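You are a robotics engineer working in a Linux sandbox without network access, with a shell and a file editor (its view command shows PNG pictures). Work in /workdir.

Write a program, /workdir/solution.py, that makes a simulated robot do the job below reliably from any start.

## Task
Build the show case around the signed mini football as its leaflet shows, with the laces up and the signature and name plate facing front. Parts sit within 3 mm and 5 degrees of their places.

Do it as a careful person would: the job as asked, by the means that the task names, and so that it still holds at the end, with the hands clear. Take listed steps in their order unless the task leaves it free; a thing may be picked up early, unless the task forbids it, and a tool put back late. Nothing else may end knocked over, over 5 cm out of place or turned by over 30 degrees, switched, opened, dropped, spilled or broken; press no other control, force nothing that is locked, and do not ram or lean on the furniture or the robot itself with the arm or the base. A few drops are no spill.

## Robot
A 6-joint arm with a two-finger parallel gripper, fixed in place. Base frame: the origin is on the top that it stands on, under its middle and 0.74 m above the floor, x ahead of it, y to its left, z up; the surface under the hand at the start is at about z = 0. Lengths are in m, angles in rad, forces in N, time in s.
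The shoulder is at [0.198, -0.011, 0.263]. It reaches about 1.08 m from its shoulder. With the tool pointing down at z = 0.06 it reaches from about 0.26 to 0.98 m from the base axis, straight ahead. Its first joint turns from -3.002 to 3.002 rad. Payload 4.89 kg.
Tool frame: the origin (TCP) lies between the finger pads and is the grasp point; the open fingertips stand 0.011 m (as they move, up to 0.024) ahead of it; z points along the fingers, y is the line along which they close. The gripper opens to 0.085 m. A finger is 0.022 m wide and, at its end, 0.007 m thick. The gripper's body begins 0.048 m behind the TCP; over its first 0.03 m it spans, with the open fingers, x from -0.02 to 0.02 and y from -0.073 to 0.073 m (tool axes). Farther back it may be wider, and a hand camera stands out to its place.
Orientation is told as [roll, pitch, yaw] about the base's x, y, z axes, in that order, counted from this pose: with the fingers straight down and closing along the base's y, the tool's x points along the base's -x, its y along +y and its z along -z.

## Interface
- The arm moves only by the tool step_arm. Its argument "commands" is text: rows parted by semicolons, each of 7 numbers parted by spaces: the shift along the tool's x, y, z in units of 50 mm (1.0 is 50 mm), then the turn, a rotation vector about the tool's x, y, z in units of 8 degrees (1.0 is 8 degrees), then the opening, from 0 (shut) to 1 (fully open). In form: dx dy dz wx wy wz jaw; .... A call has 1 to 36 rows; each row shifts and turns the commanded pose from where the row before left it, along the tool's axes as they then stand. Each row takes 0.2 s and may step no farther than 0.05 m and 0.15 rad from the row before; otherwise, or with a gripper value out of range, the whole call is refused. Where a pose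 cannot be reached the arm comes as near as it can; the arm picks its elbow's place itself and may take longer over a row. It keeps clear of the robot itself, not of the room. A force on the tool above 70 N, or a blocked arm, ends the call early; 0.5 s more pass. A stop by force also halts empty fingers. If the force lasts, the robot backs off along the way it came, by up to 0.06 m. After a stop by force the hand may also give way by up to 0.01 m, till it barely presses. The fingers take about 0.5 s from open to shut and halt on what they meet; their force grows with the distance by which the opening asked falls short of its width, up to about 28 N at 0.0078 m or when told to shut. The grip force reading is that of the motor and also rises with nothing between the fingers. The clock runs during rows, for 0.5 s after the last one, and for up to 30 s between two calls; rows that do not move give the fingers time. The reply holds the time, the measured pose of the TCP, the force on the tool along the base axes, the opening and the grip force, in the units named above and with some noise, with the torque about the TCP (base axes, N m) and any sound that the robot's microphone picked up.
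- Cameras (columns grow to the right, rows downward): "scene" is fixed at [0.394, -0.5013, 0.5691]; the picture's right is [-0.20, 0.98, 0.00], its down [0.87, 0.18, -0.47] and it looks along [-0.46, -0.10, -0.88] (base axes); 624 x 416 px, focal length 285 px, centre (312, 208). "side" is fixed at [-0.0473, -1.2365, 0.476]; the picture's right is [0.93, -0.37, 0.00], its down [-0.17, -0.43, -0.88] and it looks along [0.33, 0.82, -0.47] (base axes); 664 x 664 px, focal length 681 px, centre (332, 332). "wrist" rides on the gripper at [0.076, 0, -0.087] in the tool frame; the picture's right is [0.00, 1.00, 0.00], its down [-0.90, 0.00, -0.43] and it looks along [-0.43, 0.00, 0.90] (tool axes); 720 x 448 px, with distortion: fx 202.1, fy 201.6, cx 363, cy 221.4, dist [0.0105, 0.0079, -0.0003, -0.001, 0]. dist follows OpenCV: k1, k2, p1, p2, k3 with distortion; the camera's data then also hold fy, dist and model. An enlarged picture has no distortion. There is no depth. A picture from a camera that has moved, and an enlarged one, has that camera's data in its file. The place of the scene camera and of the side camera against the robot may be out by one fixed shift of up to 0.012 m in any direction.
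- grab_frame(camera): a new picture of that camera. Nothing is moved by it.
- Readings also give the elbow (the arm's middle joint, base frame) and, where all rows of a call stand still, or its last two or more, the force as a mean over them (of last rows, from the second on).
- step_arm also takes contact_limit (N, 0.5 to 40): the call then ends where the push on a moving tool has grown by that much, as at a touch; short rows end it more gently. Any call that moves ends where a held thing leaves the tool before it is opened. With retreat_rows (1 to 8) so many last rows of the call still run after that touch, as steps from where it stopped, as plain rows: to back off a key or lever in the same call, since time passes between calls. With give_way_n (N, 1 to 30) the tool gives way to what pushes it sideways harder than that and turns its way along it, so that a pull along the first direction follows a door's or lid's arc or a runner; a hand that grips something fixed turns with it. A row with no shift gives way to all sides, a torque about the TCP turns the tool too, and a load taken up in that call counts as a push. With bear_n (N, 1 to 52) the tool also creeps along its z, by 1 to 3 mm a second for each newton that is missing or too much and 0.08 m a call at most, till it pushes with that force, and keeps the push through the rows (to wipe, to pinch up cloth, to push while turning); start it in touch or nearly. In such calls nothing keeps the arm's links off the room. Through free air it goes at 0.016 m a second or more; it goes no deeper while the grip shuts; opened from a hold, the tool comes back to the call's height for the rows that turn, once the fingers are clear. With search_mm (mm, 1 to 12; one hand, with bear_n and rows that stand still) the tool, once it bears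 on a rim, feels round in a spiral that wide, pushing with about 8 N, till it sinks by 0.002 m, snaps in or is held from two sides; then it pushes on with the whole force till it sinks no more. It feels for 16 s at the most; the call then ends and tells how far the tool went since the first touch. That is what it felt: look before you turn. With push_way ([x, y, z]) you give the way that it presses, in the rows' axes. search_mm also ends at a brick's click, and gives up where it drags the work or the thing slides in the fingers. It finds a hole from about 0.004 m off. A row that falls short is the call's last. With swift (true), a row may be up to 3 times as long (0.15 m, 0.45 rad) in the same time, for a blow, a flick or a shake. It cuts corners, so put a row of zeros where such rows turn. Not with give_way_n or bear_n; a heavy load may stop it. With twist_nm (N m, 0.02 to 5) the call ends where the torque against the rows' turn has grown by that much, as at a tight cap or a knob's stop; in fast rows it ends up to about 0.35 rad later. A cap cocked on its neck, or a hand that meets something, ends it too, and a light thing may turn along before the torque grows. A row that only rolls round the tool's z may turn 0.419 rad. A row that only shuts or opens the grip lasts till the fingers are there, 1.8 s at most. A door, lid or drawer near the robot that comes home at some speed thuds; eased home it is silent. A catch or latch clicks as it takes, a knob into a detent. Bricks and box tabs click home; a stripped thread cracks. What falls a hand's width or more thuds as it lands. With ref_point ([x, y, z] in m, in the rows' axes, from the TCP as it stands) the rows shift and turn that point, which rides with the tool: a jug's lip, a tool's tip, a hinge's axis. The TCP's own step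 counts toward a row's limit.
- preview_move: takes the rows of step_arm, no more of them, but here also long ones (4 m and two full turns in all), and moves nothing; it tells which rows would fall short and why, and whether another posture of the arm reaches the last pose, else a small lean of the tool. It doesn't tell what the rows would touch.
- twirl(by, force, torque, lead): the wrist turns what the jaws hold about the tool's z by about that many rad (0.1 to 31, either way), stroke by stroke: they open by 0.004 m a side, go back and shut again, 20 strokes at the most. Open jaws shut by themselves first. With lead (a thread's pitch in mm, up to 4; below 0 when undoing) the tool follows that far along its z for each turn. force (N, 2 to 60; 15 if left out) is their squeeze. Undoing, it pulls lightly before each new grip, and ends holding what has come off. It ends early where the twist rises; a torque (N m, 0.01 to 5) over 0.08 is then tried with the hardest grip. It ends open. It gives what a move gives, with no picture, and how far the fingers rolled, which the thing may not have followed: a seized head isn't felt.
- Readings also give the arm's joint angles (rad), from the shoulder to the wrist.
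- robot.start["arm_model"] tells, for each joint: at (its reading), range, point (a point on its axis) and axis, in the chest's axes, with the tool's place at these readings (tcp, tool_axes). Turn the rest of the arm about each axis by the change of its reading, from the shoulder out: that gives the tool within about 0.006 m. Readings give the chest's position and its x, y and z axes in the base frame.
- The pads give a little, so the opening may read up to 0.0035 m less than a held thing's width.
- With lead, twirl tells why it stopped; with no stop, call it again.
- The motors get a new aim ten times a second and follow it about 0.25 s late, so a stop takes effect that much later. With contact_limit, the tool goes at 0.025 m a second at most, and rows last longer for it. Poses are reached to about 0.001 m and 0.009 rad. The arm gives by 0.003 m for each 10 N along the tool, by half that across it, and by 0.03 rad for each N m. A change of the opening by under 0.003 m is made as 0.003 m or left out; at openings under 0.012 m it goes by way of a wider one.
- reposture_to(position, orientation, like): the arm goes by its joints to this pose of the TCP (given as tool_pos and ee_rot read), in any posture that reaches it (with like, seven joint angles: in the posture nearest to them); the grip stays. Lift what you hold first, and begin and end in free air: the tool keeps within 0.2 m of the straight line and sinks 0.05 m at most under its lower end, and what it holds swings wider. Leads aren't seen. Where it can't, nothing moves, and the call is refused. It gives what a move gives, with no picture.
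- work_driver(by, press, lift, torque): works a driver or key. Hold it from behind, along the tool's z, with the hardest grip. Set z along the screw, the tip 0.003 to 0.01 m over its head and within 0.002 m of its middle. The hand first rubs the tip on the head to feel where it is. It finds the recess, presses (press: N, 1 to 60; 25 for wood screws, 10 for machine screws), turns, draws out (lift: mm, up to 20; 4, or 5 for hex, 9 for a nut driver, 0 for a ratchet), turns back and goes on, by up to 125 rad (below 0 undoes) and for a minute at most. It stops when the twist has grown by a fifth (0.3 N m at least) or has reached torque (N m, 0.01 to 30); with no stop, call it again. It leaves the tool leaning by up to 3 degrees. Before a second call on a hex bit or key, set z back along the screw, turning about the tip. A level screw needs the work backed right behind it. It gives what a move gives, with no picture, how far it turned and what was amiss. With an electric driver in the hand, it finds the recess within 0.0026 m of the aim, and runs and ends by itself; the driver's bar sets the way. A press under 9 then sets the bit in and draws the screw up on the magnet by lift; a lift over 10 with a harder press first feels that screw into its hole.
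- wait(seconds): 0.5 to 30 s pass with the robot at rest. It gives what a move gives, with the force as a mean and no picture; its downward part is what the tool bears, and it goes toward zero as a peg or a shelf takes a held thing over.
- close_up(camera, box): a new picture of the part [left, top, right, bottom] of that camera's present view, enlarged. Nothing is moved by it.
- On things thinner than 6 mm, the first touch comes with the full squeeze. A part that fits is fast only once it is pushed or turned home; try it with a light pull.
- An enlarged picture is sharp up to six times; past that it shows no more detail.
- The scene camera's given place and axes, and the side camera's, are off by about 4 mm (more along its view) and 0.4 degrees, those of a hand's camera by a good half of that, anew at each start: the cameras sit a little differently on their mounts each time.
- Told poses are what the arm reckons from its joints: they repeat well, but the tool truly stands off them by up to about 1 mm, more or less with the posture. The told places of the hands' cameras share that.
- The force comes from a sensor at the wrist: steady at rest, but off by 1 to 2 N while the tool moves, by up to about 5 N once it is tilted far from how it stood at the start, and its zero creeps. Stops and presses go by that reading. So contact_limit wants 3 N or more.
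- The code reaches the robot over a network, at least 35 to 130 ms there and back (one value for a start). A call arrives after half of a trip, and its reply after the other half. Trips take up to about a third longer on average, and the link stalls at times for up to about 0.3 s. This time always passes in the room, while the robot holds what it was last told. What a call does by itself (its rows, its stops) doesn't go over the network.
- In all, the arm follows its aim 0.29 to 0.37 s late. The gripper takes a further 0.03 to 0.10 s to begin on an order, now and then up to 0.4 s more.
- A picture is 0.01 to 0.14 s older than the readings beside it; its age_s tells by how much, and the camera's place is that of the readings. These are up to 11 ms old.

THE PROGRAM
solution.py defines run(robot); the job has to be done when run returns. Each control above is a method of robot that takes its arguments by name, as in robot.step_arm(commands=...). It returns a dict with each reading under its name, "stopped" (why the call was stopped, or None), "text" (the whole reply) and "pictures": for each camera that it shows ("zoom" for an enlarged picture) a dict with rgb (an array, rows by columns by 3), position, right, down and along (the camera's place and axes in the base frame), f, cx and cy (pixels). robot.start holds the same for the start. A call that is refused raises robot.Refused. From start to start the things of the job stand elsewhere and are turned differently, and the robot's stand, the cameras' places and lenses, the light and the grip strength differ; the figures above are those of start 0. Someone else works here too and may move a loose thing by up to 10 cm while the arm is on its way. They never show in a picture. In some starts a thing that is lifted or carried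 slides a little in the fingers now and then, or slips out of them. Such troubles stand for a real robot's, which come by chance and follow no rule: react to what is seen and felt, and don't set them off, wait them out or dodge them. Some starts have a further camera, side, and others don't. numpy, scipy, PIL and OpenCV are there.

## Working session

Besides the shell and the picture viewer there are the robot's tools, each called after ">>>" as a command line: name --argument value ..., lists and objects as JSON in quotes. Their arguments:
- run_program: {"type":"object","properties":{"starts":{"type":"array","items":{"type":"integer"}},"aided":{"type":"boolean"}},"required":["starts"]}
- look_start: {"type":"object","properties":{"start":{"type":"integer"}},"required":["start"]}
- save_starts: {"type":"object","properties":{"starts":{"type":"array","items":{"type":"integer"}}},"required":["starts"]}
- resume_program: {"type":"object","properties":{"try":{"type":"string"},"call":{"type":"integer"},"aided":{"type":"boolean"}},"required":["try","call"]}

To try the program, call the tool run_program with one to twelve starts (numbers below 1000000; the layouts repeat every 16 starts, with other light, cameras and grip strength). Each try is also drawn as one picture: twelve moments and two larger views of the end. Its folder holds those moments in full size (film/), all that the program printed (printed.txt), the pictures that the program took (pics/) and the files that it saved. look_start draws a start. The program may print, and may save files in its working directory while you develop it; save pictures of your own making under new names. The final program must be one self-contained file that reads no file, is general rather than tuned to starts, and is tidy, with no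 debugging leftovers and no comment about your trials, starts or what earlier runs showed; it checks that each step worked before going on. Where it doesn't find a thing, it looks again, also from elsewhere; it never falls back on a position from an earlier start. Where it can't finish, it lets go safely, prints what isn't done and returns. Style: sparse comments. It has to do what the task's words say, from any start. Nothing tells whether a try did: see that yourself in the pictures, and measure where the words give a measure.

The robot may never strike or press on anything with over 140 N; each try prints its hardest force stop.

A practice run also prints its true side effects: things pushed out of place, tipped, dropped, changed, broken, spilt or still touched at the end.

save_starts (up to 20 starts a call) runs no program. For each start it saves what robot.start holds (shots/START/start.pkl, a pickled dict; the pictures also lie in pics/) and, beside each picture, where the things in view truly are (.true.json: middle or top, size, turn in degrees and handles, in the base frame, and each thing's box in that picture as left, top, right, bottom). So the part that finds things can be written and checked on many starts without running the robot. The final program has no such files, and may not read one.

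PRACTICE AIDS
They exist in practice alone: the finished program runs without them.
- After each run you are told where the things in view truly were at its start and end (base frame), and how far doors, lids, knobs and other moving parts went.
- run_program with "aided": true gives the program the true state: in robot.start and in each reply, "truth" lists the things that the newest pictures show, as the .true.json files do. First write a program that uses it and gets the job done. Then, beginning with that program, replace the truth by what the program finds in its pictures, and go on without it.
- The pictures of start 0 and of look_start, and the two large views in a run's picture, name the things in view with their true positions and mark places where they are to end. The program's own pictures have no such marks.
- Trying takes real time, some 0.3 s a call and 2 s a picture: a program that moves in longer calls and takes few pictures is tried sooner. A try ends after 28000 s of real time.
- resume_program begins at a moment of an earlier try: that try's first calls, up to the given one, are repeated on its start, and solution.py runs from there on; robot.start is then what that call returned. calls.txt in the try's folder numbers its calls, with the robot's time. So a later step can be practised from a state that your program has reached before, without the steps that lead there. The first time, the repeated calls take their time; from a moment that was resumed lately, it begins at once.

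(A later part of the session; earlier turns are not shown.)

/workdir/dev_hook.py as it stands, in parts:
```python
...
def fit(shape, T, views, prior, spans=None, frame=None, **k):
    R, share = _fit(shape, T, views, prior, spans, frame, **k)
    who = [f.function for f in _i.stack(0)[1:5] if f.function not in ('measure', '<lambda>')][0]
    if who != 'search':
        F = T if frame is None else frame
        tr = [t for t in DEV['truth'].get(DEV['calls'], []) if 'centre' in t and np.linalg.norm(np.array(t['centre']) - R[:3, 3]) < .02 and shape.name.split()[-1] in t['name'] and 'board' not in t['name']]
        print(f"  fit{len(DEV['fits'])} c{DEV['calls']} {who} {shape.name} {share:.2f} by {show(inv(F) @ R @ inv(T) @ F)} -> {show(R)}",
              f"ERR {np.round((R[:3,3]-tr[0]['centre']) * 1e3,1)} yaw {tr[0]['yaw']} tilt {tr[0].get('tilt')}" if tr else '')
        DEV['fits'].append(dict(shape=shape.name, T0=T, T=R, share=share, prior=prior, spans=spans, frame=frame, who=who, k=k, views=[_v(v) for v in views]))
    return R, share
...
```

View /workdir/runs/017_start1/film.png

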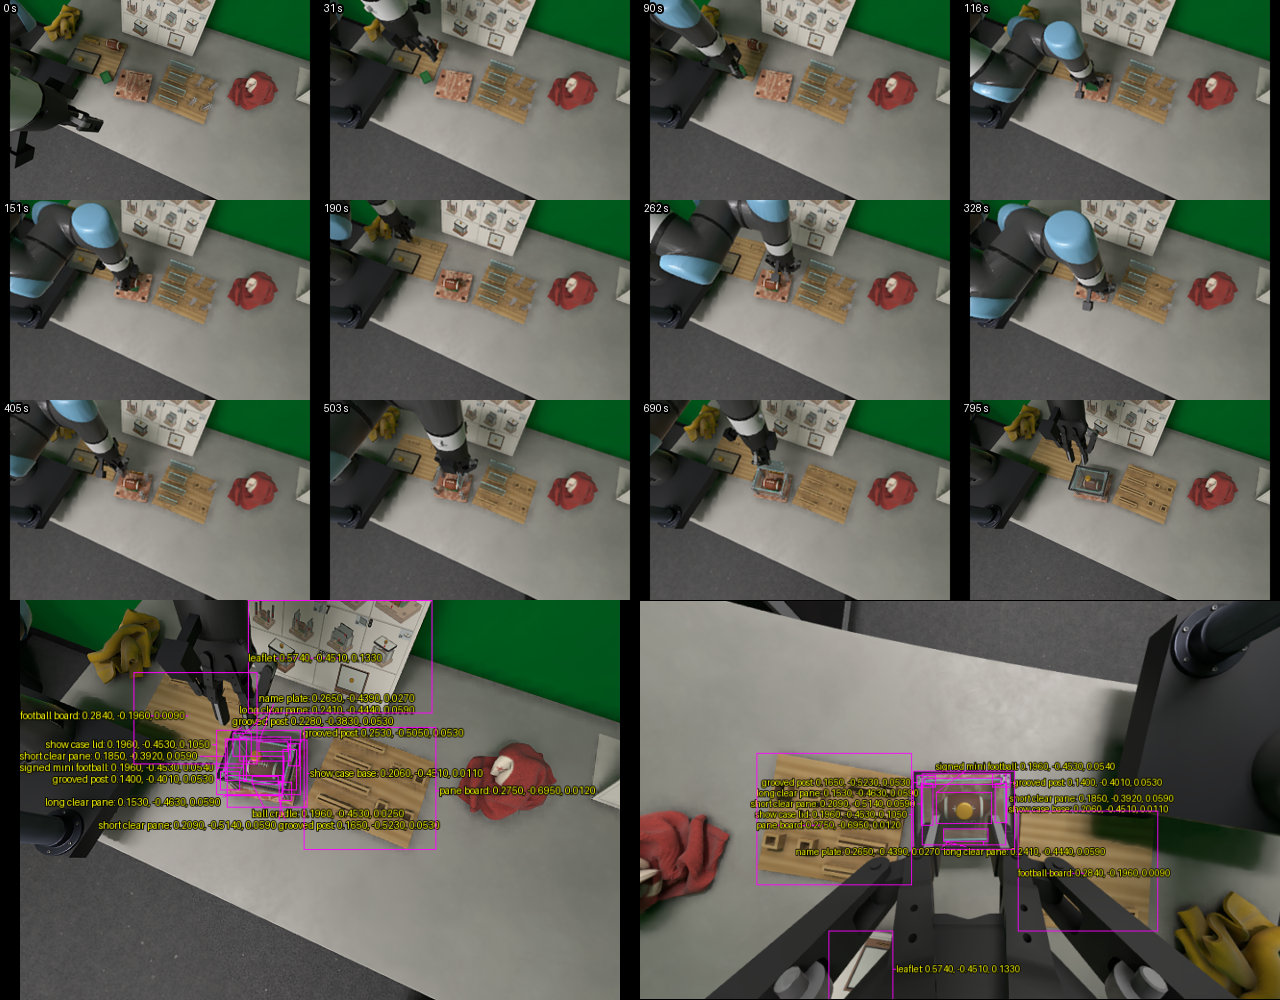

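```bash
cd /workdir; grep -v "search\|PREVIEW" runs/017_start1/log.txt | cut -c1-230 | tail -n +30 | head -120
```

```text
  fit29 c34 <genexpr> lid 0.12 by [-0.4  4.6  0.4] [-0.6 -0.1 -3.2] -> [444.8 148.3  25.4] [-0.6 -0.1 -3.2] 
  fit30 c34 <genexpr> long pane 0.52 by [ 1.3 -0.3 -3.1] [ 0.8 -0.   1. ] -> [ 364.3 -633.2   42.9] [ 0.8 -0.  89.9] ERR [ 1.3 -0.2 -3.1] yaw -90.0 tilt 2
  fit31 c34 <genexpr> long pane 0.54 by [ 0.1 -0.9 -1.2] [-2.4  0.1  1. ] -> [ 249.4 -634.4   44.8] [-2.4  0.1 89.9] ERR [ 2.4 -1.4 -1.2] yaw -90.0 tilt 2
  fit32 c34 <genexpr> long pane 0.19 by [-2.3  1.1 -0.3] [ 0.4 -0.   4.3] -> [444.2 114.2  45.7] [  0.4  -0.  179.9] 
  fit33 c34 <genexpr> long pane 0.06 by [-4. -4.  0.] [-0.3 -0.  -3.5] -> [438.8 137.2  46. ] [ -0.3  -0.  172. ] 
  fit34 c34 <genexpr> long pane 0.42 by [-0.7 -2.4 -1.2] [-2.9  0.1  1.1] -> [ 307.9 -651.8   44.8] [-2.9  0.1 89.9] ERR [  2.9 -18.8  -1.2] yaw -90.0 tilt 2
  fit35 c34 <genexpr> long pane 0.33 by [-0.6 -1.1  0.9] [-1.5  0.1 -1.3] -> [ 191.1 -617.1   46.9] [-1.5  0.1 89.8] ERR [ 2.1 15.9  0.9] yaw -90.0 tilt 2
  fit36 c34 <genexpr> long pane 0.06 by [ 1.5 -2.8 -0. ] [-0.7 -0.  -4.7] -> [505.6 126.1  46. ] [ -0.7  -0.  164.2] 
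  fit37 c34 <genexpr> short pane 0.55 by [-0.3 -2.4 -0.9] [-2.9  0.1  1.5] -> [ 307.9 -634.9   45.1] [-2.9  0.1 89.9] ERR [ 2.9 -1.9 -0.9] yaw -90.0 tilt 2
  fit38 c34 <genexpr> short pane 0.45 by [-1.5  0.4  0.4] [ 0.6  0.2 -1.6] -> [ 189.6 -634.5   46.4] [ 0.6  0.2 90. ] ERR [ 0.6 -1.5  0.4] yaw -90.0 tilt 2
  fit39 c34 <genexpr> short pane 0.46 by [ 3.3  0.1 -2.4] [ 0.7 -0.3  4.9] -> [ 364.2 -617.7   43.6] [ 0.7 -0.3 90.1] ERR [ 1.2 15.3 -2.4] yaw -90.0 tilt 2
  fit40 c34 <genexpr> short pane 0.54 by [-9.3 -1.7 -0.9] [-2.3  0.   4.5] -> [ 249.4 -628.9   45.1] [-2.3  0.  89.8] ERR [ 2.4  4.1 -0.9] yaw -90.0 tilt 2
  fit41 c34 <genexpr> short pane 0.09 by [ 2.8 -3.4  0. ] [ 0.5  0.  -7. ] -> [249.8 128.   46. ] [ 0.5  0.  30.9] 
  fit42 c34 <genexpr> short pane 0.18 by [-2.4  0.8 -0.1] [ 0.  -0.1  6.4] -> [427.7 114.5  45.9] [   0.    -0.1 -179.9] 
  fit43 c34 <genexpr> short pane 0.20 by [-5.   1.9 -0.1] [ 1.9 -0.   2.1] -> [236.2 139.8  45.9] [ 1.9 -0.  74.7] 
  fit44 c34 <genexpr> short pane 0.10 by [-1.2 -4.4  0.2] [ 0.   0.  -5.7] -> [422.5 139.3  46.2] [  0.    0.  171.1] 
  fit45 c34 <genexpr> short pane 0.36 by [ 1.3 -0.7 -2.3] [-0.4 -0.1  4.6] -> [ 364.8 -661.7   43.7] [-0.4 -0.1 89.8] 
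  fit46 c34 <genexpr> short pane 0.39 by [-4.1 -0.7 -1.4] [-2.5 -0.  -1.6] -> [ 249.4 -665.6   44.6] [-2.5 -0.  90. ] 
  fit47 c34 <genexpr> post 0.77 by [ 0.8  0.5 -0.6] [ 0.1 -0.4 28.8] -> [ 324.5 -736.4   52.9] [ 0.1 -0.4  0.2] ERR [-0.5 -1.4 -1.1] yaw -90.0 tilt 0
  fit48 c34 <genexpr> post 0.78 by [ 1.   0.  -0.6] [-0.  -0.4  0. ] -> [ 324.5 -736.5   52.9] [-0.  -0.4  0. ] ERR [-0.5 -1.5 -1.1] yaw -90.0 tilt 0
  fit49 c34 <genexpr> post 0.77 by [ 1.  -0.3 -0.6] [  0.1  -0.4 -28. ] -> [ 324.5 -736.3   52.9] [ 0.1 -0.4  0.7] ERR [-0.5 -1.3 -1.1] yaw -90.0 tilt 0
  fit50 c34 <genexpr> post 0.31 by [-3.7 -6.6 -0.1] [-0.  -0.   1.9] -> [137.1 120.5  53.4] [ -0.   -0.  -26.7] 
  fit51 c34 <genexpr> post 0.26 by [-5.1 -5.6 -0.1] [ 0.1 -0.   1.5] -> [138.4 118.9  53.4] [ 0.1 -0.   1.5] 
  fit52 c34 <genexpr> post 0.25 by [-4.2 -3.2 -0.1] [-0.2  0.  -2.9] -> [141.3 119.7  53.4] [-0.2  0.  25.7] 
  fit53 c34 <genexpr> post 0.01 by [-4.3  5.1 -0.1] [ 0.1 -0.  21.3] -> [ 127.1 -979.    53.4] [ 0.1 -0.  -7.3] 
  fit54 c34 <genexpr> post 0.02 by [-3.6  3.9 -0. ] [ 0.3 -0.  15.2] -> [ 124.9 -981.6   53.5] [ 0.3 -0.  15.2] 
  fit55 c34 <genexpr> post 0.03 by [-5.   4.9  0. ] [ 0.2  0.  -1.6] -> [ 121.7 -983.6   53.5] [ 0.2  0.  27. ] 
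  fit56 c34 <genexpr> post 0.52 by [ 4.4 -1.9  0.1] [ 0.  -0.2 -2.7] -> [ 226.  -800.3   53.6] [  0.   -0.2 -31.3] ERR [ 1.  -3.3 -0.4] yaw -90.0 tilt 0
  fit57 c34 <genexpr> post 0.74 by [ 0.8 -1.8 -0.7] [-0.4 -0.1  0.3] -> [ 223.8 -798.3   52.8] [-0.4 -0.1  0.3] ERR [-1.2 -1.3 -1.2] yaw -90.0 tilt 0
  fit58 c34 <genexpr> post 0.53 by [-3.1 -3.2 -0.5] [-0.7  0.   4.4] -> [ 221.8 -800.8   53. ] [-0.7  0.  33.1] ERR [-3.2 -3.8 -1. ] yaw -90.0 tilt 0
  fit59 c34 <genexpr> post 0.81 by [ 0.9 -0.4 -0.8] [-0.4 -0.3 17.7] -> [ 324.2 -798.6   52.7] [-0.4 -0.3  0.3] ERR [-0.8 -1.6 -1.3] yaw -90.0 tilt 0
  fit60 c34 <genexpr> post 0.82 by [ 0.6 -0.8 -0.7] [ -0.5  -0.3 -11. ] -> [ 324.2 -798.7   52.8] [-0.5 -0.3  0.3] ERR [-0.8 -1.7 -1.2] yaw -90.0 tilt 0
  fit61 c34 <genexpr> post 0.67 by [ 1.5 -1.  -0.1] [ -0.9  -0.5 -26.9] -> [ 325.3 -797.8   53.4] [-0.9 -0.5 13. ] ERR [ 0.3 -0.8 -0.6] yaw -90.0 tilt 0
  fit62 c34 <genexpr> post 0.27 by [-4.9 -7.8 -0. ] [ 0.9  0.  -2.2] -> [135.4  94.5  53.5] [  0.9   0.  -30.9] 
  fit63 c34 <genexpr> post 0.26 by [-5.4 -4.1 -0. ] [-0.3 -0.  -9. ] -> [138.1  94.9  53.5] [-0.3 -0.  -9. ] 
  fit64 c34 <genexpr> post 0.26 by [-5.2 -1.4 -0.1] [  0.    0.  -10.9] -> [139.6  95.3  53.4] [ 0.   0.  17.8] 
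  fit65 c34 <genexpr> post 0.71 by [3.  0.1 0. ] [-0.1 -0.1 28.9] -> [ 224.2 -736.3   53.5] [-0.1 -0.1  0.3] ERR [-0.8 -1.3 -0.5] yaw -90.0 tilt 0
  fit66 c34 <genexpr> post 0.70 by [ 2.7 -1.5  0. ] [-0.3 -0.1  0.3] -> [ 224.2 -736.5   53.5] [-0.3 -0.1  0.3] ERR [-0.8 -1.5 -0.5] yaw -90.0 tilt 0
  fit67 c34 <genexpr> post 0.69 by [ 1.8 -2.3 -0. ] [  0.   -0.1 -28.3] -> [ 224.2 -736.2   53.5] [ 0.  -0.1  0.3] ERR [-0.8 -1.2 -0.5] yaw -90.0 tilt 0
  fit68 c34 <genexpr> post 0.36 by [2.  5.9 0.4] [-1.1  0.1 14.5] -> [  -9.4 -166.8   53.9] [ -1.1   0.1 -14.2] 
  fit69 c34 <genexpr> post 0.37 by [6.2 4.2 0.7] [-0.   0.  13.1] -> [  -7.8 -166.8   54.2] [-0.   0.  13.1] 
  fit70 c34 <genexpr> post 0.26 by [4.1 3.1 0.1] [ 0.1 -0.   4.1] -> [ -11.9 -166.3   53.6] [ 0.1 -0.  32.7] 
  fit71 c34 <genexpr> post 0.32 by [-4.6  1.9  1. ] [  0.6   0.1 -14.5] -> [ 305.4 -663.6   54.5] [  0.6   0.1 -43.1] 
  fit72 c34 <genexpr> post 0.31 by [ 3.4  1.3 -0.2] [ -0.3  -0.3 -16.9] -> [ 311.9 -666.2   53.3] [ -0.3  -0.3 -16.9] 
  fit73 c34 <genexpr> post 0.34 by [-0.3  5.8  1.6] [-0.1 -0.  21.6] -> [ 305.4 -662.6   55.1] [-0.1 -0.  50.2] 
  fit74 c34 <genexpr> post 0.34 by [-5.4 -1.5  2.6] [ 1.   0.2 -5.5] -> [321.1  55.3  56.1] [  1.    0.2 -34.2] 
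  fit75 c34 <genexpr> post 0.27 by [-0.8 -3.3 -1.1] [-0.6 -0.1 -5.8] -> [325.7  50.7  52.4] [-0.6 -0.1 -5.8] 
  fit76 c34 <genexpr> post 0.33 by [-4.5  0.8 -0.6] [  1.6   0.3 -19.7] -> [322.2  52.6  52.9] [1.6 0.3 8.9] 
  fit77 c34 <genexpr> post 0.50 by [-3.2 -4.6 -0.1] [  0.2   0.  -15.3] -> [138.5  56.   53.4] [  0.2   0.  -43.9] 
  fit78 c34 <genexpr> post 0.53 by [-4.7 -3.7 -0.1] [  0.3   0.  -11. ] -> [138.8  54.8  53.4] [  0.3   0.  -11. ] 
  fit79 c34 <genexpr> post 0.58 by [-2.4 -4.1 -0.1] [-0.1  0.  -2.2] -> [143.3  53.8  53.4] [-0.1  0.  26.5] 
  fit80 c34 <genexpr> post 0.59 by [ 4.6  2.7 -0. ] [-1.8  0.  -1.5] -> [  25.8 -170.9   53.5] [ -1.8   0.  -30.1] 
  fit81 c34 <genexpr> post 0.54 by [ 0.1 -2.5  0.1] [-0.   0.  -2.9] -> [  20.6 -173.5   53.6] [-0.   0.  -2.9] 
  fit82 c34 <genexpr> post 0.58 by [ 5.5 -6.6 -0.2] [ -0.1   0.  -11.9] -> [  28.5 -174.2   53.3] [-0.1  0.  16.7] 
  fit83 c34 <genexpr> post 0.58 by [-5.3 -5.7  0.1] [ 0.1  0.  -0. ] -> [  29.7 -173.5   53.6] [  0.1   0.  -28.7] 
  fit84 c34 <genexpr> post 0.75 by [-3.4 -3.9 -0.1] [-0.9  0.2 14.5] -> [  33.6 -174.9   53.4] [-0.9  0.2 14.5] 
  fit85 c34 <genexpr> post 0.68 by [-1.  -6.6 -0.2] [ 0.5  0.1 -8.6] -> [  39.3 -177.3   53.3] [ 0.5  0.1 20. ] 
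  fit86 c34 <genexpr> post 0.33 by [-5.7 -4.2 -1.2] [ 0.7  0.3 21. ] -> [ 285.3 -212.3   52.3] [0.7 0.3 3.6] 
  fit87 c34 <genexpr> post 0.33 by [-2.7 -1.2 -1.2] [ 0.5  0.  -3.4] -> [ 289.6 -211.7   52.3] [0.5 0.  7.9] 
  fit88 c34 <genexpr> post 0.30 by [-2.7  2.2 -1.2] [  0.1  -0.1 -12.3] -> [ 288.5 -210.    52.3] [ 0.1 -0.1 27.6] 
  fit89 c34 <genexpr> post 0.27 by [-3.4 -3.5  0.5] [-0.7 -0.1  7.3] -> [ 303.8 -650.9   54. ] [ -0.7  -0.1 -21.4] 
  fit90 c34 <genexpr> post 0.31 by [ 2.5  0.9 -0.2] [-0.4 -0.3 -0.4] -> [ 311.  -648.6   53.3] [-0.4 -0.3 -0.4] 
  fit91 c34 <genexpr> post 0.31 by [-0.9  4.   1.9] [-0.5  0.1 21. ] -> [ 305.8 -646.4   55.4] [-0.5  0.1 49.7] 
  fit92 c34 <genexpr> post 0.65 by [-4.9 -5.3  0.2] [ 0.5  0.  -5.5] -> [136.6  39.7  53.7] [  0.5   0.  -34.2] 
  fit93 c34 <genexpr> post 0.54 by [-4.3 -5.4  0.1] [ 0.2 -0.  -3.8] -> [139.2  36.6  53.6] [ 0.2 -0.  -3.8] 
  fit94 c34 <genexpr> post 0.59 by [-5.9 -2.1 -0.2] [  0.    0.  -11.5] -> [139.3  37.3  53.3] [ 0.   0.  17.1] 
  fit95 c34 <genexpr> name plate 0.89 by [ 3.1 -1.7 -0.7] [-2.8  0.1  1.4] -> [ 347.4 -128.7   21.3] [-2.8  0.1 96.9] ERR [ 1.4 -0.7 -0.7] yaw -83.0 tilt 0
  fit96 c34 <genexpr> name plate 0.43 by [-2.5  1.  -0.9] [-0.1 -0.  -1.4] -> [289.8 109.6  21.1] [-0.1 -0.  53.7] 
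  fit97 c34 <genexpr> name plate 0.73 by [-3.6  2.3 -5. ] [ 5.6 -0.1  1.7] -> [ 198.1 -645.5   17. ] [ 5.6 -0.1 89.9] 
  fit98 c34 <genexpr> name plate 0.53 by [-0.8  0.4  4.1] [-1.7  0.   1.7] -> [ 314.  -642.7   26.1] [-1.7  0.  89.9] 
  fit99 c34 <genexpr> name plate 0.46 by [-3.1 -2.2  0.2] [-0.9 -0.1 -7.6] -> [491.6  81.8  22.2] [ -0.9  -0.1 102.6] 
  fit100 c34 <genexpr> name plate 0.58 by [-4.6  1.4 -0.1] [ 1.1  0.1 -5.9] -> [372.7 135.8  21.9] [1.1 0.1 1.5] 
  fit101 c34 <genexpr> name plate 0.75 by [ 4.1  2.8 -0.7] [ 1.  -0.   5.6] -> [ 256.6 -660.1   21.3] [ 1.  -0.  90.1] 
  fit102 c46 inspect cradle 0.98 by [-0.1 -0.   4.5] [-0.7  0.2  0.1] -> [ 190.3 -305.3   17.5] [-0.7  0.2 52.8] ERR [ 0.3 -1.3  0.5] yaw -127.0 tilt 0
  fit103 c49 take cradle 1.00 by [0.9 0.3 0. ] [-0.2 -0.  -0.2] -> [ 190.6 -304.3   17.5] [-0.8  0.2 52.6] ERR [ 0.6 -0.3  0.5] yaw -127.0 tilt 0
  grip c51 0.0 -> 57.3 42.5 [0.3 0.6 0.6] tool [ 190.2 -304.1   35.8] [  0.   -0.9 -37.7] t 87.8
  fit104 c54 measure_held cradle 0.97 by [0.4 0.2 0. ] [-0.   0.5  0. ] -> [ 195.7 -452.3   52.1] [  0.4   0.  101.4] ERR [ 0.7 -0.3  0.1] yaw -78.0 tilt 1
  fit105 c55 measure_base base 0.72 by [ 0.2 -0.7  0.3] [0. 0. 0.] -> [ 206.1 -451.1   11.3] [ -0.1   0.1 101.2] ERR [ 0.1 -0.1  0.3] yaw 101.0 tilt 0
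  settle True 13 calls, off [-0.15  0.33  0.14] max 0.38 tilt [-4.6  1.5  0.4]
  feel c77 10.0 -> False went 10.5 [(0.2, 0.0, -0.5), (-0.4, 0.7, 1.5), (0.3, 0.1, -0.6)] rel [-0.4 -0.3  1.6] [-0.1 -0.2  0. ]
  feel c80 6.6 -> True went 1.8 [(0.4, 0.3, -0.2), (0.7, 0.5, -0.1), (0.5, 0.7, 2.7)] rel [-0.  -0.3 -0.2] [-0.1 -0.1  0.1]
  grip c81 67.3 -> 68.1 0.0 [0.2 0.  0.2] tool [ 196.  -453.4   42.7] [ 0.  -0.8 11.2] t 124.1
  fit106 c83 measure_base base 0.73 by [ 0.1  0.  -0. ] [ 0.  0. -0.] -> [ 206.  -451.    11.3] [ -0.1   0.1 101.2] ERR [ 0.  -0.   0.3] yaw 101.0 tilt 0
  fit107 c84 check cradle 1.00 by [-0.1  0.4  0.2] [-0.1  0.1  0.3] -> [ 196.1 -453.1   25.5] [ -0.3   0.3 101.5] ERR [ 0.1 -0.1  0.5] yaw -78.0 tilt 0
  fit108 c90 inspect football 0.89 by [1.  0.2 0.7] [-0.  -0.  -0.1] -> [ 365.  -262.4   35.7] [-0.  -0.  96.6] ERR [ 1.  -0.4  0.7] yaw -83.0 tilt 0
  fit109 c93 take football 0.82 by [-0.2 -0.2  0.9] [-0.  -0.1 -0.1] -> [ 364.7 -262.2   35.9] [ -0.   -0.  -83.5] ERR [ 0.7 -0.2  0.9] yaw -83.0 tilt 0
  grip c95 0.0 -> 51.6 43.0 [-0.5  0.5  0.2] tool [ 364.3 -262.1   44.4] [ 0.   0.1 96.6] t 141.9
  fit110 c98 measure_held football 0.65 by [-0.2  0.7  0.5] [-0.1  0.3  0.3] -> [ 196.7 -452.9   80.6] [ -0.3   0.  101.5] ERR [-0.3  0.1  1.6] yaw 102.0 tilt 0
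  fit111 c99 measure_base base 0.94 by [-0.7  0.2  0.2] [-0.  -0.   0.1] -> [ 205.9 -451.7   11.4] [ -0.1   0.1 101.3] ERR [-0.1 -0.7  0.4] yaw 101.0 tilt 0
  settle True 5 calls, off [0.13 0.38 0.46] max 0.48 tilt [-0.5 -5.7  1.6]
  feel c113 10.0 -> False went 9.5 [(-0.2, 0.4, -0.1), (0.0, 0.4, -0.1), (-0.4, -0.1, -0.8)] rel [ 0.6 -0.3  2. ] [ 0.3 -0.1 -0.1]
  feel c115 7.0 -> True went 1.5 [(-0.4, -0.1, -0.8), (-0.5, -0.1, -0.8), (-0.7, 0.8, 2.4)] rel [ 0.4 -0.3  0.5] [ 0.3 -0.1 -0.1]
  grip c116 61.6 -> 62.4 0.1 [-0.6  0.2 -0.4] tool [ 195.9 -453.6   62.5] [ -0.1  -0.3 -79.1] t 169.9
  fit112 c118 measure_base base 0.94 by [-0.   0.2 -0. ] [ 0.   0.  -0.1] -> [ 205.8 -451.8   11.4] [ -0.1   0.1 101.2] ERR [-0.2 -0.8  0.4] yaw 101.0 tilt 0
  fit113 c119 check football 0.81 by [ 0.2 -0.3  0.6] [ 0.  -0.8 -0.3] -> [ 196.3 -453.4   55.4] [ -0.1  -0.7 100.9] ERR [ 0.3 -0.4  1.4] yaw 101.0 tilt 0
  fit114 c125 inspect name plate 0.92 by [0.4 0.2 0.4] [-0.2  0.  -0.2] -> [ 347.2 -128.4   22.4] [-0.2  0.  96.7] ERR [ 1.2 -0.4  0.4] yaw -83.0 tilt 0
  fit115 c128 take name plate 0.81 by [-0.7 -1.   0.1] [ 0.1 -0.  -0.4] -> [ 346.2 -127.8   22.1] [  0.3  -0.  -83.7] ERR [0.2 0.2 0.1] yaw -83.0 tilt 0
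  grip c130 0.0 -> 2.7 37.4 [0.3 0.4 1. ] tool [ 345.5 -127.6   46.4] [-0.3 -0.1 96.4] t 191.5
  fit116 c133 measure_held name plate 0.59 by [-0.1  0.5  0.5] [-0.   0.4  0. ] -> [ 265.2 -440.2   59.2] [ -0.1   0.1 101.3] ERR [ 0.2 -1.2  0.2] yaw 102.0 tilt 1
  fit117 c134 measure_base base 0.96 by [ 0.2 -0.2  0.2] [ 0.  -0.   0.1] -> [ 205.9 -451.5   11.6] [ -0.1   0.1 101.3] ERR [-0.1 -0.5  0.6] yaw 101.0 tilt 0
  settle True 9 calls, off [ 0.05 -0.35  0.54] max 0.36 tilt [-1.7 -0.6  1.3]
  feel c152 10.0 -> False went 10.0 [(-0.3, 0.3, -0.6), (-0.4, 0.2, 0.2), (0.5, -0.2, 0.1)] rel [-0.1 -0.3  5.5] [ 0.   0.  -0.1]
  feel c159 10.5 -> True went 5.7 [(-0.7, 0.2, -0.2), (-0.6, 0.3, 2.5), (-0.7, 0.9, 5.4)] rel [-0.2 -0.3 -0.2] [ 0.  -0.4  0. ]
  grip c160 12.7 -> 12.9 0.0 [-0.9  0.7 -0.2] tool [ 264.9 -440.2   51.3] [  0.1  -0.3 -78.7] t 229.9
  fit118 c162 measure_base base 0.84 by [0.  0.2 0. ] [ 0. -0. -0.] -> [ 205.7 -451.6   11.6] [ -0.1   0.1 101.3] ERR [-0.3 -0.6  0.6] yaw 101.0 tilt 0
  fit119 c163 check name plate 0.95 by [-0.  -0.3 -0.5] [ 0.2 -0.1 -0.1] -> [ 265.2 -439.7   27.3] [  0.1  -0.  101.2] ERR [ 0.2 -0.7  0.3] yaw 101.0 tilt 0
  fit120 c174 inspect post 0.92 by [0.1 0.2 0.2] [-0.1  0.  -1.2] -> [ 224.3 -736.1   53.7] [-0.1  0.  -0.9] ERR [-0.7 -1.1 -0.3] yaw -90.0 tilt 0
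  fit121 c177 take post 1.00 by [0.  0.8 0. ] [-0.1  0.   0.5] -> [ 224.4 -735.3   53.5] [-0.2  0.  -0.5] ERR [-0.6 -0.3 -0.5] yaw -90.0 tilt 0
  grip c179 0.0 -> 15.3 42.4 [0.1 0.4 0.8] tool [ 224.9 -735.4   98. ] [-0.5  0.1 -0.7] t 249.1
  fit122 c182 measure_held post 0.93 by [0.2 0.3 0.3] [ 0.   0.2 -0. ] -> [ 252.1 -504.1   89.9] [ 0.1 -0.1 11.3] ERR [ 0.1 -0.1 -0.1] yaw -78.0 tilt 0
  fit123 c183 measure_base base 0.98 by [ 0.6 -0.2 -0.6] [ 0.   0.  -0.1] -> [ 205.8 -450.9   11.1] [ -0.1   0.1 101.2] ERR [-0.2  0.1  0.1] yaw 101.0 tilt 0
  settle True 14 calls, off [-0.06  0.1   0.69] max 0.16 tilt [-2.3  0.2 -3.9]
  feel c206 10.0 -> False went 9.8 [(-0.1, 0.6, -0.6), (0.1, 0.6, -0.4), (0.3, 0.7, -0.1)] rel [-0.   0.1 11.9] [ 0.1 -0.   0.2]
  feel c216 16.9 -> True went 11.9 [(-0.1, 0.9, -0.1), (0.1, 1.4, 1.8), (0.3, 1.6, 3.4)] rel [-0.2  0.1 -0. ] [ 0.1 -0.   0.2]
  grip c217 24.7 -> 24.9 0.1 [0.2 1.  0.6] tool [ 252.  -505.3   96.2] [ 0.  -0.3 11.4] t 292.3
  fit124 c219 measure_base base 0.99 by [-0.1  0.1 -0.4] [ 0. -0. -0.] -> [ 205.8 -451.    10.7] [ -0.1   0.1 101.2] ERR [-0.2 -0.  -0.3] yaw 101.0 tilt 0
  fit125 c220 check post 0.97 by [0.3 0.1 0.1] [-0.1  0.4  0.3] -> [ 252.5 -504.8   52.5] [-0.2  0.3 11.5] ERR [ 0.5  0.2 -0.5] yaw -78.0 tilt 0
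  fit126 c246 inspect post 0.88 by [-0.2  0.7  0.5] [-0.2 -0.   0.4] -> [ 324.3 -735.8   54. ] [-0.2 -0.   0.5] ERR [-0.7 -0.8 -0. ] yaw -90.0 tilt 0
  fit127 c249 take post 1.00 by [ 0.4  0.5 -0. ] [ 0.1  0.  -0.5] -> [ 324.6 -735.3   53.5] [-0.1 -0.  -0. ] ERR [-0.4 -0.3 -0.5] yaw -90.0 tilt 0
  grip c251 0.0 -> 14.7 43.2 [0.2 0.4 0.2] tool [ 323.9 -735.1   98.3] [-0.2  0.  -0.1] t 311.7
```

```bash
cd /workdir; sed -i "s/not in ('measure', '<lambda>')\]/not in ('measure', '<lambda>', '<genexpr>')]/" dev_hook.py; cat > lg <<'E'
#!/bin/bash
grep -v "PREVIEW\|<genexpr>" /workdir/runs/$1/log.txt | sed 's/  */ /g; s/\[ /[/g' | cut -c1-${2:-200}
E
chmod +x lg; ./lg 017_start1 | grep -n "" | sed -n '/short pane 0.[0-9]* by/,$p' | grep -v search| head -64
```

```text
98: fit147 c441 inspect short pane 0.84 by [0.8 0.7 0.5] [1.6 0.2 -0.2] -> [189. -633.7 46.5] [1.6 0.2 89.8] ERR [-0. -0.7 0.5] yaw -90.0 tilt 2
99: fit148 c444 take short pane 0.97 by [-0. -0. -0.5] [0.2 -0. 0.1] -> [189. -633.8 45.5] [1.9 0.1 89.9] ERR [-0. -0.8 -0.5] yaw -90.0 tilt 2
100: grip c446 0.0 -> 2.7 37.9 [0.4 0.5 0.2] tool [190. -634.1 85.1] [-2.3 -0.4 -90.2] t 496.4
101: fit149 c449 measure_held short pane 0.55 by [-0. -0. -0.1] [-0. -0.2 -0. ] -> [208.7 -514. 157.1] [0.1 -0. 11.1] ERR [-1.3 -1. -0.9] yaw -169.0 tilt 0
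102: fit150 c450 measure_base base 0.90 by [0.1 0.6 -0. ] [0. 0. 0.] -> [205.7 -451.5 11.4] [-0.1 0.1 101.2] ERR [-0.3 -0.5 0.4] yaw 101.0 tilt 0
103: settle True 11 calls, off [-0.17 0.21 0.3 ] max 0.34 tilt [2.7 0.6 1.8]
104: feel c470 10.0 -> False went 10.4 [(0.5, 0.1, -0.4), (0.2, -0.1, -0.7), (0.7, -0.5, -0.6)] rel [0.3 0.4 71.9] [-0.2 -0. -0.1]
105: feel c483 16.8 -> True went 12.5 [(1.0, 0.5, -0.5), (1.6, 0.7, 2.2), (1.8, 1.2, 4.8)] rel [0.2 -0.4 -0.7] [-0.2 0.2 -0.2]
106: grip c484 12.7 -> 12.9 0.1 [1.1 0. -0.2] tool [207.9 -514.4 98.5] [0.3 -0.2 -169. ] t 544.1
107: fit151 c486 measure_base base 0.78 by [0.2 -0. 0. ] [0. 0. 0.] -> [205.7 -451.3 11.4] [-0.1 0.1 101.2] ERR [-0.3 -0.3 0.4] yaw 101.0 tilt 0
108: fit152 c487 check short pane 0.99 by [-0.5 -0.8 -0.3] [-0.5 -0.1 0.1] -> [207.7 -514.9 59.2] [-0.7 -0.2 11.3] ERR [-1.3 -0.9 0.2] yaw -169.0 tilt 0
109: fit153 c493 inspect short pane 0.90 by [0.7 2.7 0.1] [1.6 0.1 -0.1] -> [305.2 -634.2 46.1] [1.6 0.1 89.8] ERR [0.2 -1.2 0.1] yaw -90.0 tilt 2
110: fit154 c496 take short pane 0.95 by [0.3 0.3 -0.5] [0. -0. 0.1] -> [304.9 -633.9 45.5] [1.6 0.1 89.9] ERR [-0.1 -0.9 -0.5] yaw -90.0 tilt 2
111: grip c498 0.0 -> 2.7 37.5 [-1.2 0. -1. ] tool [305.9 -634.1 84.8] [-1.7 0.3 -90.1] t 561.4
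112: fit155 c501 measure_held short pane 0.61 by [0.1 0.2 0.3] [-0. -0.4 0. ] -> [183.3 -392.7 155.9] [-0.1 0.3 11.3] ERR [-0.7 -0.7 -0.1] yaw -168.0 tilt 0
113: fit156 c502 measure_base base 0.84 by [-0.7 0.3 0.2] [0. 0. 0.] -> [205.6 -452.1 11.6] [-0.1 0.1 101.2] ERR [-0.4 -1.1 0.6] yaw 101.0 tilt 0
114: settle True 10 calls, off [-0.31 -0.21 0.46] max 0.41 tilt [-2.2 -0.2 -1.8]
115: feel c521 10.0 -> False went 10.0 [(0.5, 0.0, -1.0), (1.1, 0.6, -1.2), (0.8, 0.6, -1.3)] rel [-0.1 -0. 72.5] [0.1 -0. 0.1]
116: feel c534 17.3 -> True went 12.6 [(0.2, 0.5, -0.2), (0.5, 0.4, 1.6), (1.3, 1.2, 5.7)] rel [0.9 -0.4 -0.3] [0.1 0.2 0.1]
117: grip c535 12.7 -> 12.9 0.0 [0.5 0.3 0.2] tool [184.6 -393.1 98.1] [0. 0.7 -168.7] t 607.8
118: fit157 c537 measure_base base 0.67 by [0.2 0. 0. ] [0. 0. 0.2] -> [205.6 -451.9 11.6] [-0.1 0.1 101.4] ERR [-0.4 -0.9 0.6] yaw 101.0 tilt 0
119: fit158 c538 check short pane 0.98 by [0.6 -0.8 -1.7] [-0.6 -0. -0.1] -> [184.3 -393.5 57.8] [-0.8 -0.1 11.3] ERR [-0.7 -1.5 -1.2] yaw -169.0 tilt 0
120: fit159 c544 inspect long pane 0.87 by [0.5 2.1 0.4] [1.6 0.1 -0. ] -> [247.3 -633.8 46.4] [1.6 0.1 89.8] ERR [-0.7 -0.8 0.4] yaw -90.0 tilt 2
121: fit160 c547 take long pane 0.96 by [-0.2 0.2 -0.7] [0.2 -0. -0. ] -> [247.1 -634.1 45.3] [1.8 0.1 89.8] ERR [-0.9 -1.1 -0.7] yaw -90.0 tilt 2
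122: grip c549 0.0 -> 2.7 37.8 [0.1 0.3 -0.5] tool [248.3 -633.2 84.4] [-2.1 0. -90.2] t 626.0
123: fit161 c552 measure_held long pane 0.73 by [0. 0.2 0.5] [0. 0.9 0.1] -> [152.3 -461.6 156.4] [-0.3 -0.6 101. ] ERR [0.3 -0.6 0.4] yaw -79.0 tilt 0
124: fit162 c553 measure_base base 0.77 by [0. -0.4 -0.1] [0. -0. -0.2] -> [205.9 -451.8 11.5] [-0.1 0.1 101.2] ERR [-0.1 -0.8 0.5] yaw 101.0 tilt 0
125: settle True 3 calls, off [-0.05 -0.07 -0.04] max 0.15 tilt [2.5 1.3 -1.4]
126: feel c565 10.0 -> False went 9.5 [(1.1, 0.5, -0.8), (1.4, 0.2, -0.8), (0.9, 0.2, -0.3)] rel [-0.9 -0.2 72.5] [-0. 0.2 0.1]
127: feel c578 17.4 -> True went 12.2 [(0.5, 0.4, -0.8), (0.3, 0.5, 1.7), (0.4, 0.4, 4.2)] rel [-1.3 -0.5 0.1] [-0. -0.4 0.1]
128: grip c579 12.7 -> 12.9 0.0 [0.5 0.3 -0.7] tool [152.2 -462.6 98.1] [0.2 -0.6 -78.7] t 662.3
129: fit163 c581 measure_base base 0.89 by [0.2 0.2 -0.3] [0. 0. -0.] -> [205.7 -451.6 11.3] [-0.1 0.1 101.2] ERR [-0.3 -0.6 0.3] yaw 101.0 tilt 0
130: fit164 c582 check long pane 1.00 by [-1.2 -0.1 -1.4] [-0. -0.3 0.2] -> [152.1 -463.3 57.7] [-0.2 -0.1 101.4] ERR [-0.9 -0.3 -1.3] yaw -78.0 tilt 0
131: fit165 c588 inspect long pane 0.90 by [-1.1 1.1 -0.4] [1.6 0.1 -0.1] -> [363.2 -634.3 45.6] [1.6 0.1 89.8] ERR [-0.8 -1.3 -0.4] yaw -90.0 tilt 2
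132: fit166 c591 take long pane 1.00 by [0.4 -0. -0.6] [0.3 -0. 0.1] -> [363.2 -633.9 45.4] [1.9 0. 89.8] ERR [-0.8 -0.9 -0.6] yaw -90.0 tilt 2
133: grip c593 0.0 -> 2.7 37.6 [-0.5 0.4 0.1] tool [364.2 -633.9 84.4] [-2.1 -0.4 -90. ] t 679.4
134: fit167 c596 measure_held long pane 0.72 by [-0. 0.3 0.5] [-0. 0.1 0.1] -> [241. -444.6 157.7] [-0.2 0.1 101. ] ERR [-0. -0.6 -0.3] yaw -79.0 tilt 0
135: fit168 c597 measure_base base 0.75 by [-0.2 -0.4 -0.1] [0. -0. -0.] -> [206. -451.7 11.2] [-0.1 0.1 101.2] ERR [0. -0.7 0.2] yaw 101.0 tilt 0
136: settle True 2 calls, off [-0.18 0.03 -0.03] max 0.20 tilt [-1.3 2.6 0.2]
137: feel c608 10.0 -> False went 9.2 [(0.1, 1.0, -0.6), (0.5, 0.5, -0.9), (0.3, 0.4, -0.2)] rel [0.2 0.1 72.8] [-0.2 -0. -0. ]
138: feel c621 17.7 -> True went 13.0 [(1.1, 0.8, -0.3), (1.1, 2.2, 2.6), (0.8, 2.7, 6.5)] rel [-0.4 0. -0.3] [-0.2 0. -0. ]
139: grip c622 12.7 -> 12.9 0.1 [0.4 0.7 -0.1] tool [240.1 -445.2 94.6] [0.2 -0.1 -78.8] t 714.4
140: fit169 c624 measure_base base 0.76 by [0.1 -0.1 0.1] [0. -0. 0.1] -> [206.2 -451.6 11.3] [-0.1 0.1 101.3] ERR [0.2 -0.6 0.3] yaw 101.0 tilt 0
141: fit170 c625 check long pane 1.00 by [-0.2 -0.1 -0.2] [-0.1 -0.4 -0. ] -> [240.8 -444.8 59.2] [-0.2 -0.3 101.3] ERR [-0.2 -0.8 0.2] yaw -79.0 tilt 0
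142: fit171 c631 inspect lid 0.76 by [1. 0.8 -0.3] [-0.4 -0. -0. ] -> [226.3 -150.8 24.7] [-0.4 -0. 96.8] ERR [0.3 0.2 -0.3] yaw -83.0 tilt 0
143: fit172 c634 take lid 0.76 by [0.4 -0.7 -0.1] [0.5 -0. -0.2] -> [226.9 -150.3 24.6] [0.1 -0. 96.6] ERR [0.9 0.7 -0.4] yaw -83.0 tilt 0
144: grip c636 0.0 -> 23.1 42.6 [-2. 0.1 0.7] tool [235.9 -149.1 52.9] [0.1 24. 6.5] t 735.8
145: fit173 c639 measure_held lid 0.68 by [0.5 0.2 1.1] [0.1 -0.3 0.2] -> [197. -452.8 137.5] [-0.3 0.1 101.4] ERR [-0. 0.2 -0.5] yaw -79.0 tilt 0
146: fit174 c640 measure_base base 0.53 by [0.4 -0.7 -0.1] [-0. 0. -0.4] -> [206.8 -451.1 11.3] [-0.1 0.1 100.9] ERR [0.8 -0.1 0.3] yaw 101.0 tilt 0
147: settle True 24 calls, off [-0.31 -0.53 -0.14] max 0.73 tilt [1.4 -6.2 1.3]
148: feel c673 10.0 -> False went 9.7 [(-0.5, -0.8, 0.1), (-0.8, -0.8, 0.1), (-1.1, -0.8, 0.2)] rel [0. -0.2 6.8] [0.4 0. -0.1]
149: feel c679 11.8 -> True went 5.5 [(-0.7, -0.8, 0.1), (-0.5, -0.4, 1.7), (-0.7, -0.2, 4.5)] rel [0.1 0.2 1.3] [0.5 -0.1 -0.1]
150: grip c680 33.1 -> 33.3 0.0 [-0.4 -0.4 1.2] tool [205.4 -451.2 132. ] [0. 24.5 10.5] t 791.1
151: fit175 c682 measure_base base 0.53 by [0.1 0.1 -0. ] [-0. 0. 0.] -> [206.7 -451.1 11.2] [-0.1 0.1 100.9] ERR [0.7 -0.1 0.2] yaw 101.0 tilt 0
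152: fit176 c683 check lid 0.81 by [0.2 -0.5 1. ] [0.5 0.3 -0.3] -> [197.3 -452.5 104.6] [0.4 0.4 100.6] ERR [1.3 0.5 -0.4] yaw -79.0 tilt 0
153:the show case is built
154: mount [-2. 1. -4.6] [0.1 0.1 -0.1] gains [0.97 1. 1.07] calls 684
```

```bash
cd /workdir; ./lg 017_start0 | sed -n '/inspect post/,$p' | head -50
```

```text
 fit123 c190 inspect post 0.87 by [0.6 -0.3 0.7] [-0.1 0.1 1.1] -> [224.8 -785.6 54.2] [-0.1 0.1 0.8] ERR [-0.2 -0.6 0.2] yaw -90.0 tilt 0
 fit124 c193 take post 0.70 by [0. -0.3 0.1] [-0.2 -0. -0.3] -> [224.8 -785.9 53.6] [-0.3 0.1 0.5] ERR [-0.2 -0.9 -0.4] yaw -90.0 tilt 0
 grip c195 0.0 -> 14.8 27.8 [0. 1.3 -0.2] tool [224.6 -786.1 98.4] [0.1 -0.2 -179.7] t 239.6
 fit125 c198 measure_held post 0.78 by [-0. 1.2 -0.2] [-0. 3.6 0. ] -> [171.4 -451.2 88.6] [-0.2 -3.6 -0.2] ERR [1.4 -1.2 -0.4] yaw -90.0 tilt 0
 fit126 c199 measure_base base 0.86 by [0.3 -0.3 -0.2] [-0. -0. -0.1] -> [204. -512.8 11.2] [-0.1 -0. -90.5] ERR [-0. -0.8 0.2] yaw -91.0 tilt 0
 settle True 7 calls, off [0.03 -0.17 0.06] max 0.18 tilt [2.6 0.9 1. ]
 feel c214 10.0 -> True went 7.9 [(0.1, -0.2, -0.3), (0.4, 0.1, -0.7), (0.2, 0.6, 2.0)] rel [0.1 -0.1 13.2] [-0.2 -0.1 -0.1]
 fit127 c215 measure_held post 0.71 by [0.1 -0.1 0.1] [0. -0.7 0. ] -> [169. -450.3 66. ] [-0.2 0.7 -0.6] ERR [1. -1.3 0. ] yaw -91.0 tilt 4
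 fit128 c217 measure_held post 0.71 by [0.1 -0.1 -0.5] [0. 0.1 0. ] -> [168.8 -450.1 77.7] [-0.2 0.6 -0.6] ERR [0.8 -1.1 -1.3] yaw -91.0 tilt 4
 fit129 c218 measure_base base 0.80 by [0.1 0.3 -0. ] [-0. -0. -0.] -> [204.2 -512.9 11.2] [-0.1 -0. -90.6] ERR [0.2 -0.9 0.2] yaw -91.0 tilt 0
 settle True 9 calls, off [-0.2 -0.13 0.17] max 0.27 tilt [-0.4 1.5 2.8]
 feel c236 10.0 -> True went 8.3 [(0.2, 0.2, -0.8), (0.2, 0.3, 0.3), (0.4, 0.7, 2.6)] rel [-0.4 -0.1 12.9] [0. 0. -0.2]
 fit130 c237 measure_held post 0.79 by [0. -0.1 -0.2] [0. -0.6 0. ] -> [168.9 -450.5 65.4] [-0. 0.8 -0.7] ERR [0.9 -0.5 -0.6] yaw -91.0 tilt 3
 fit131 c239 measure_held post 0.70 by [0.1 0.1 -0.2] [0. 0.6 0. ] -> [169.3 -450.2 77.5] [-0. 0. -0.7] ERR [0.3 -1.2 -1.5] yaw -91.0 tilt 3
 fit132 c240 measure_base base 0.88 by [-0.1 0. -0.2] [-0. -0. 0.] -> [204.2 -512.8 11. ] [-0.1 -0. -90.6] ERR [0.2 -0.8 0. ] yaw -91.0 tilt 0
 settle True 14 calls, off [-0.22 -0.09 -0.19] max 0.25 tilt [2.6 0.2 1.6]
 feel c263 10.0 -> True went 8.4 [(0.4, -0.2, -0.8), (0.4, 0.1, -0.7), (0.9, 0.3, 2.3)] rel [-0.1 0.8 12.4] [-0.1 -0. -0.1]
 fit133 c264 measure_held post 0.80 by [0. 0.1 0.4] [0. -0.5 0. ] -> [169.2 -449.7 65.3] [-0.1 0.6 -0.7] ERR [0.2 -0.7 -0.7] yaw -91.0 tilt 3
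 fit134 c266 measure_held post 0.74 by [0.1 -0.1 0. ] [0. 0.4 -0. ] -> [169.7 -449.2 77.7] [-0.1 0.2 -0.7] ERR [0.7 -1.2 -0.3] yaw -91.0 tilt 3
 fit135 c267 measure_base base 0.92 by [0.1 -0.2 0.1] [-0. -0. 0.] -> [204. -512.9 11.2] [-0.1 -0. -90.5] ERR [0. -0.9 0.2] yaw -91.0 tilt 0
 settle True 5 calls, off [-0.04 0.18 0.22] max 0.21 tilt [-0.4 -2.5 -2.6]
 feel c281 10.0 -> True went 8.6 [(0.3, 0.2, -0.6), (0.3, -0.4, 0.5), (0.4, 0.3, 2.5)] rel [0.1 -0.4 12.6] [0. 0.1 0.1]
 fit136 c282 measure_held post 0.74 by [0.1 0. 0.1] [0. -0.2 0. ] -> [169.4 -451. 65.4] [-0. 0.4 -0.4] ERR [0.4 -1. -0.6] yaw -90.0 tilt 3
 fit137 c284 measure_held post 0.68 by [-0. -0.3 -0. ] [0. 1.6 -0. ] -> [170.7 -451.1 77.3] [-0. -1.2 -0.4] ERR [1.7 -1.1 -0.7] yaw -90.0 tilt 3
 fit138 c285 measure_base base 0.84 by [-0.2 -0. 0.1] [-0. -0. -0.] -> [204. -512.7 11.3] [-0.1 -0. -90.6] ERR [0. -0.7 0.3] yaw -91.0 tilt 0
 settle True 2 calls, off [0.01 -0.09 -0.21] max 0.10 tilt [-0.4 -2.4 0.9]
 feel c296 10.0 -> True went 8.1 [(0.2, -0.1, -0.3), (0.5, -0.1, -0.2), (0.3, 0.0, 2.0)] rel [0.8 -0. 12.7] [0. 0.1 -0.1]
 fit139 c297 measure_held post 0.69 by [0.1 0.5 -0.6] [0. -1. 0.] -> [169.6 -450.8 64.9] [-0. 1.3 -0.6] ERR [0.6 -0.8 -1.1] yaw -91.0 tilt 5
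 fit140 c299 measure_held post 0.74 by [0.1 -0.3 0.4] [-0. -1.7 0. ] -> [168.6 -450.2 78.1] [0. 3. -0.6] ERR [-0.4 -0.2 -0.9] yaw -91.0 tilt 4
 fit141 c300 measure_base base 0.82 by [0.1 0. -0. ] [-0. -0. 0.] -> [204. -512.8 11.2] [-0.1 -0. -90.5] ERR [0. -0.8 0.2] yaw -91.0 tilt 0
 settle True 5 calls, off [0.03 -0.14 0.19] max 0.15 tilt [-2.4 0.7 1.3]
 feel c314 10.0 -> False went 8.4 [(-0.2, 0.1, -0.6), (0.2, 0.3, -0.5), (0.3, 0.3, 1.8)] rel [-0.9 -0.2 12.8] [0.1 -0. -0.1]
 feel c315 17.8 -> True went 0.0 [(0.3, 0.3, 1.8), (0.3, 1.0, 6.0)] rel [-1. -0.3 12.8] [0.1 0.1 -0.1]
 fit142 c316 measure_held post 0.78 by [0. -0.1 -0. ] [-0. 0.3 0. ] -> [168.6 -450.7 65.5] [0.1 -0.1 -0.6] ERR [-0.4 -0.7 -0.5] yaw -91.0 tilt 2
 fit143 c318 measure_held post 0.66 by [0. 0.1 -0.3] [0. 1.6 -0. ] -> [169.5 -450.5 76.2] [0.1 -1.9 -0.6] ERR [0.5 -0.5 -0.8] yaw -91.0 tilt 2
 fit144 c319 measure_base base 0.82 by [0.2 0.1 -0.1] [-0. -0. -0.] -> [204.1 -513. 11.2] [-0.1 -0. -90.6] ERR [0.1 -1. 0.2] yaw -91.0 tilt 0
 settle True 12 calls, off [0.17 0.02 -0.18] max 0.20 tilt [-2.4 0. -2.9]
 feel c340 10.0 -> False went 8.7 [(0.2, 0.0, -0.4), (0.3, 0.3, -0.9), (0.2, 0.6, 0.1)] rel [1.1 0.8 12.1] [0.1 -0. 0.2]
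 feel c341 17.1 -> True went 0.0 [(0.2, 0.6, 0.1), (0.7, 1.3, 5.0)] rel [1.2 0.7 12.1] [0.1 -0. 0.2]
 fit145 c342 measure_held post 0.74 by [0.1 0.2 0.3] [0. -0.5 0. ] -> [170.4 -450.1 65.1] [0.1 0.6 -0.4] ERR [0.4 -1.1 -0.9] yaw -90.0 tilt 4
 fit146 c344 measure_held post 0.69 by [-0. 0. -0.3] [0. 1.4 -0. ] -> [171.2 -449.8 76.8] [0.1 -0.8 -0.4] ERR [1.2 -0.8 -1.2] yaw -90.0 tilt 4
 fit147 c345 measure_base base 0.82 by [-0.1 0.1 0.1] [-0. -0. 0.] -> [204.2 -513. 11.3] [-0.1 -0. -90.5] ERR [0.2 -1. 0.3] yaw -91.0 tilt 0
 settle True 1 calls, off [-0.01 -0.2 0.15] max 0.21 tilt [1.6 0.8 -1.8]
 feel c355 10.0 -> True went 9.0 [(0.3, 0.1, -0.6), (0.1, 0.5, -0.8), (0.2, 0.5, 2.0)] rel [-1. -0.7 12.2] [-0.1 -0. 0.1]
 fit148 c356 measure_held post 0.67 by [0. -0.3 0.1] [-0. -0.9 0. ] -> [168.1 -451. 65. ] [-0.1 0.9 -0.4] ERR [1.1 -1. -1. ] yaw -90.0 tilt 5
 fit149 c358 measure_held post 0.69 by [0.1 -0. 0.2] [0. -0.4 0. ] -> [167.7 -450.8 78.3] [-0.1 1.4 -0.4] ERR [0.7 -0.8 -0.7] yaw -90.0 tilt 4
 fit150 c359 measure_base base 0.83 by [-0. -0.1 0.1] [-0. -0. -0.] -> [204.1 -512.9 11.4] [-0.1 -0. -90.6] ERR [0.1 -0.9 0.4] yaw -91.0 tilt 0
 settle True 11 calls, off [0.01 -0.16 0.05] max 0.17 tilt [4.6 0.9 0.5]
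 feel c379 10.0 -> True went 8.8 [(0.5, 0.1, -0.5), (0.3, 0.1, -0.9), (0.3, 1.1, 2.0)] rel [0.8 -0.5 12.2] [-0.1 0. -0. ]
 fit151 c380 measure_held post 0.72 by [0. -0.1 -0.2] [0. -0.2 0. ] -> [170.2 -450.9 64.9] [-0.1 0.3 -0.6] ERR [0.2 -0.9 -1.1] yaw -91.0 tilt 3
```

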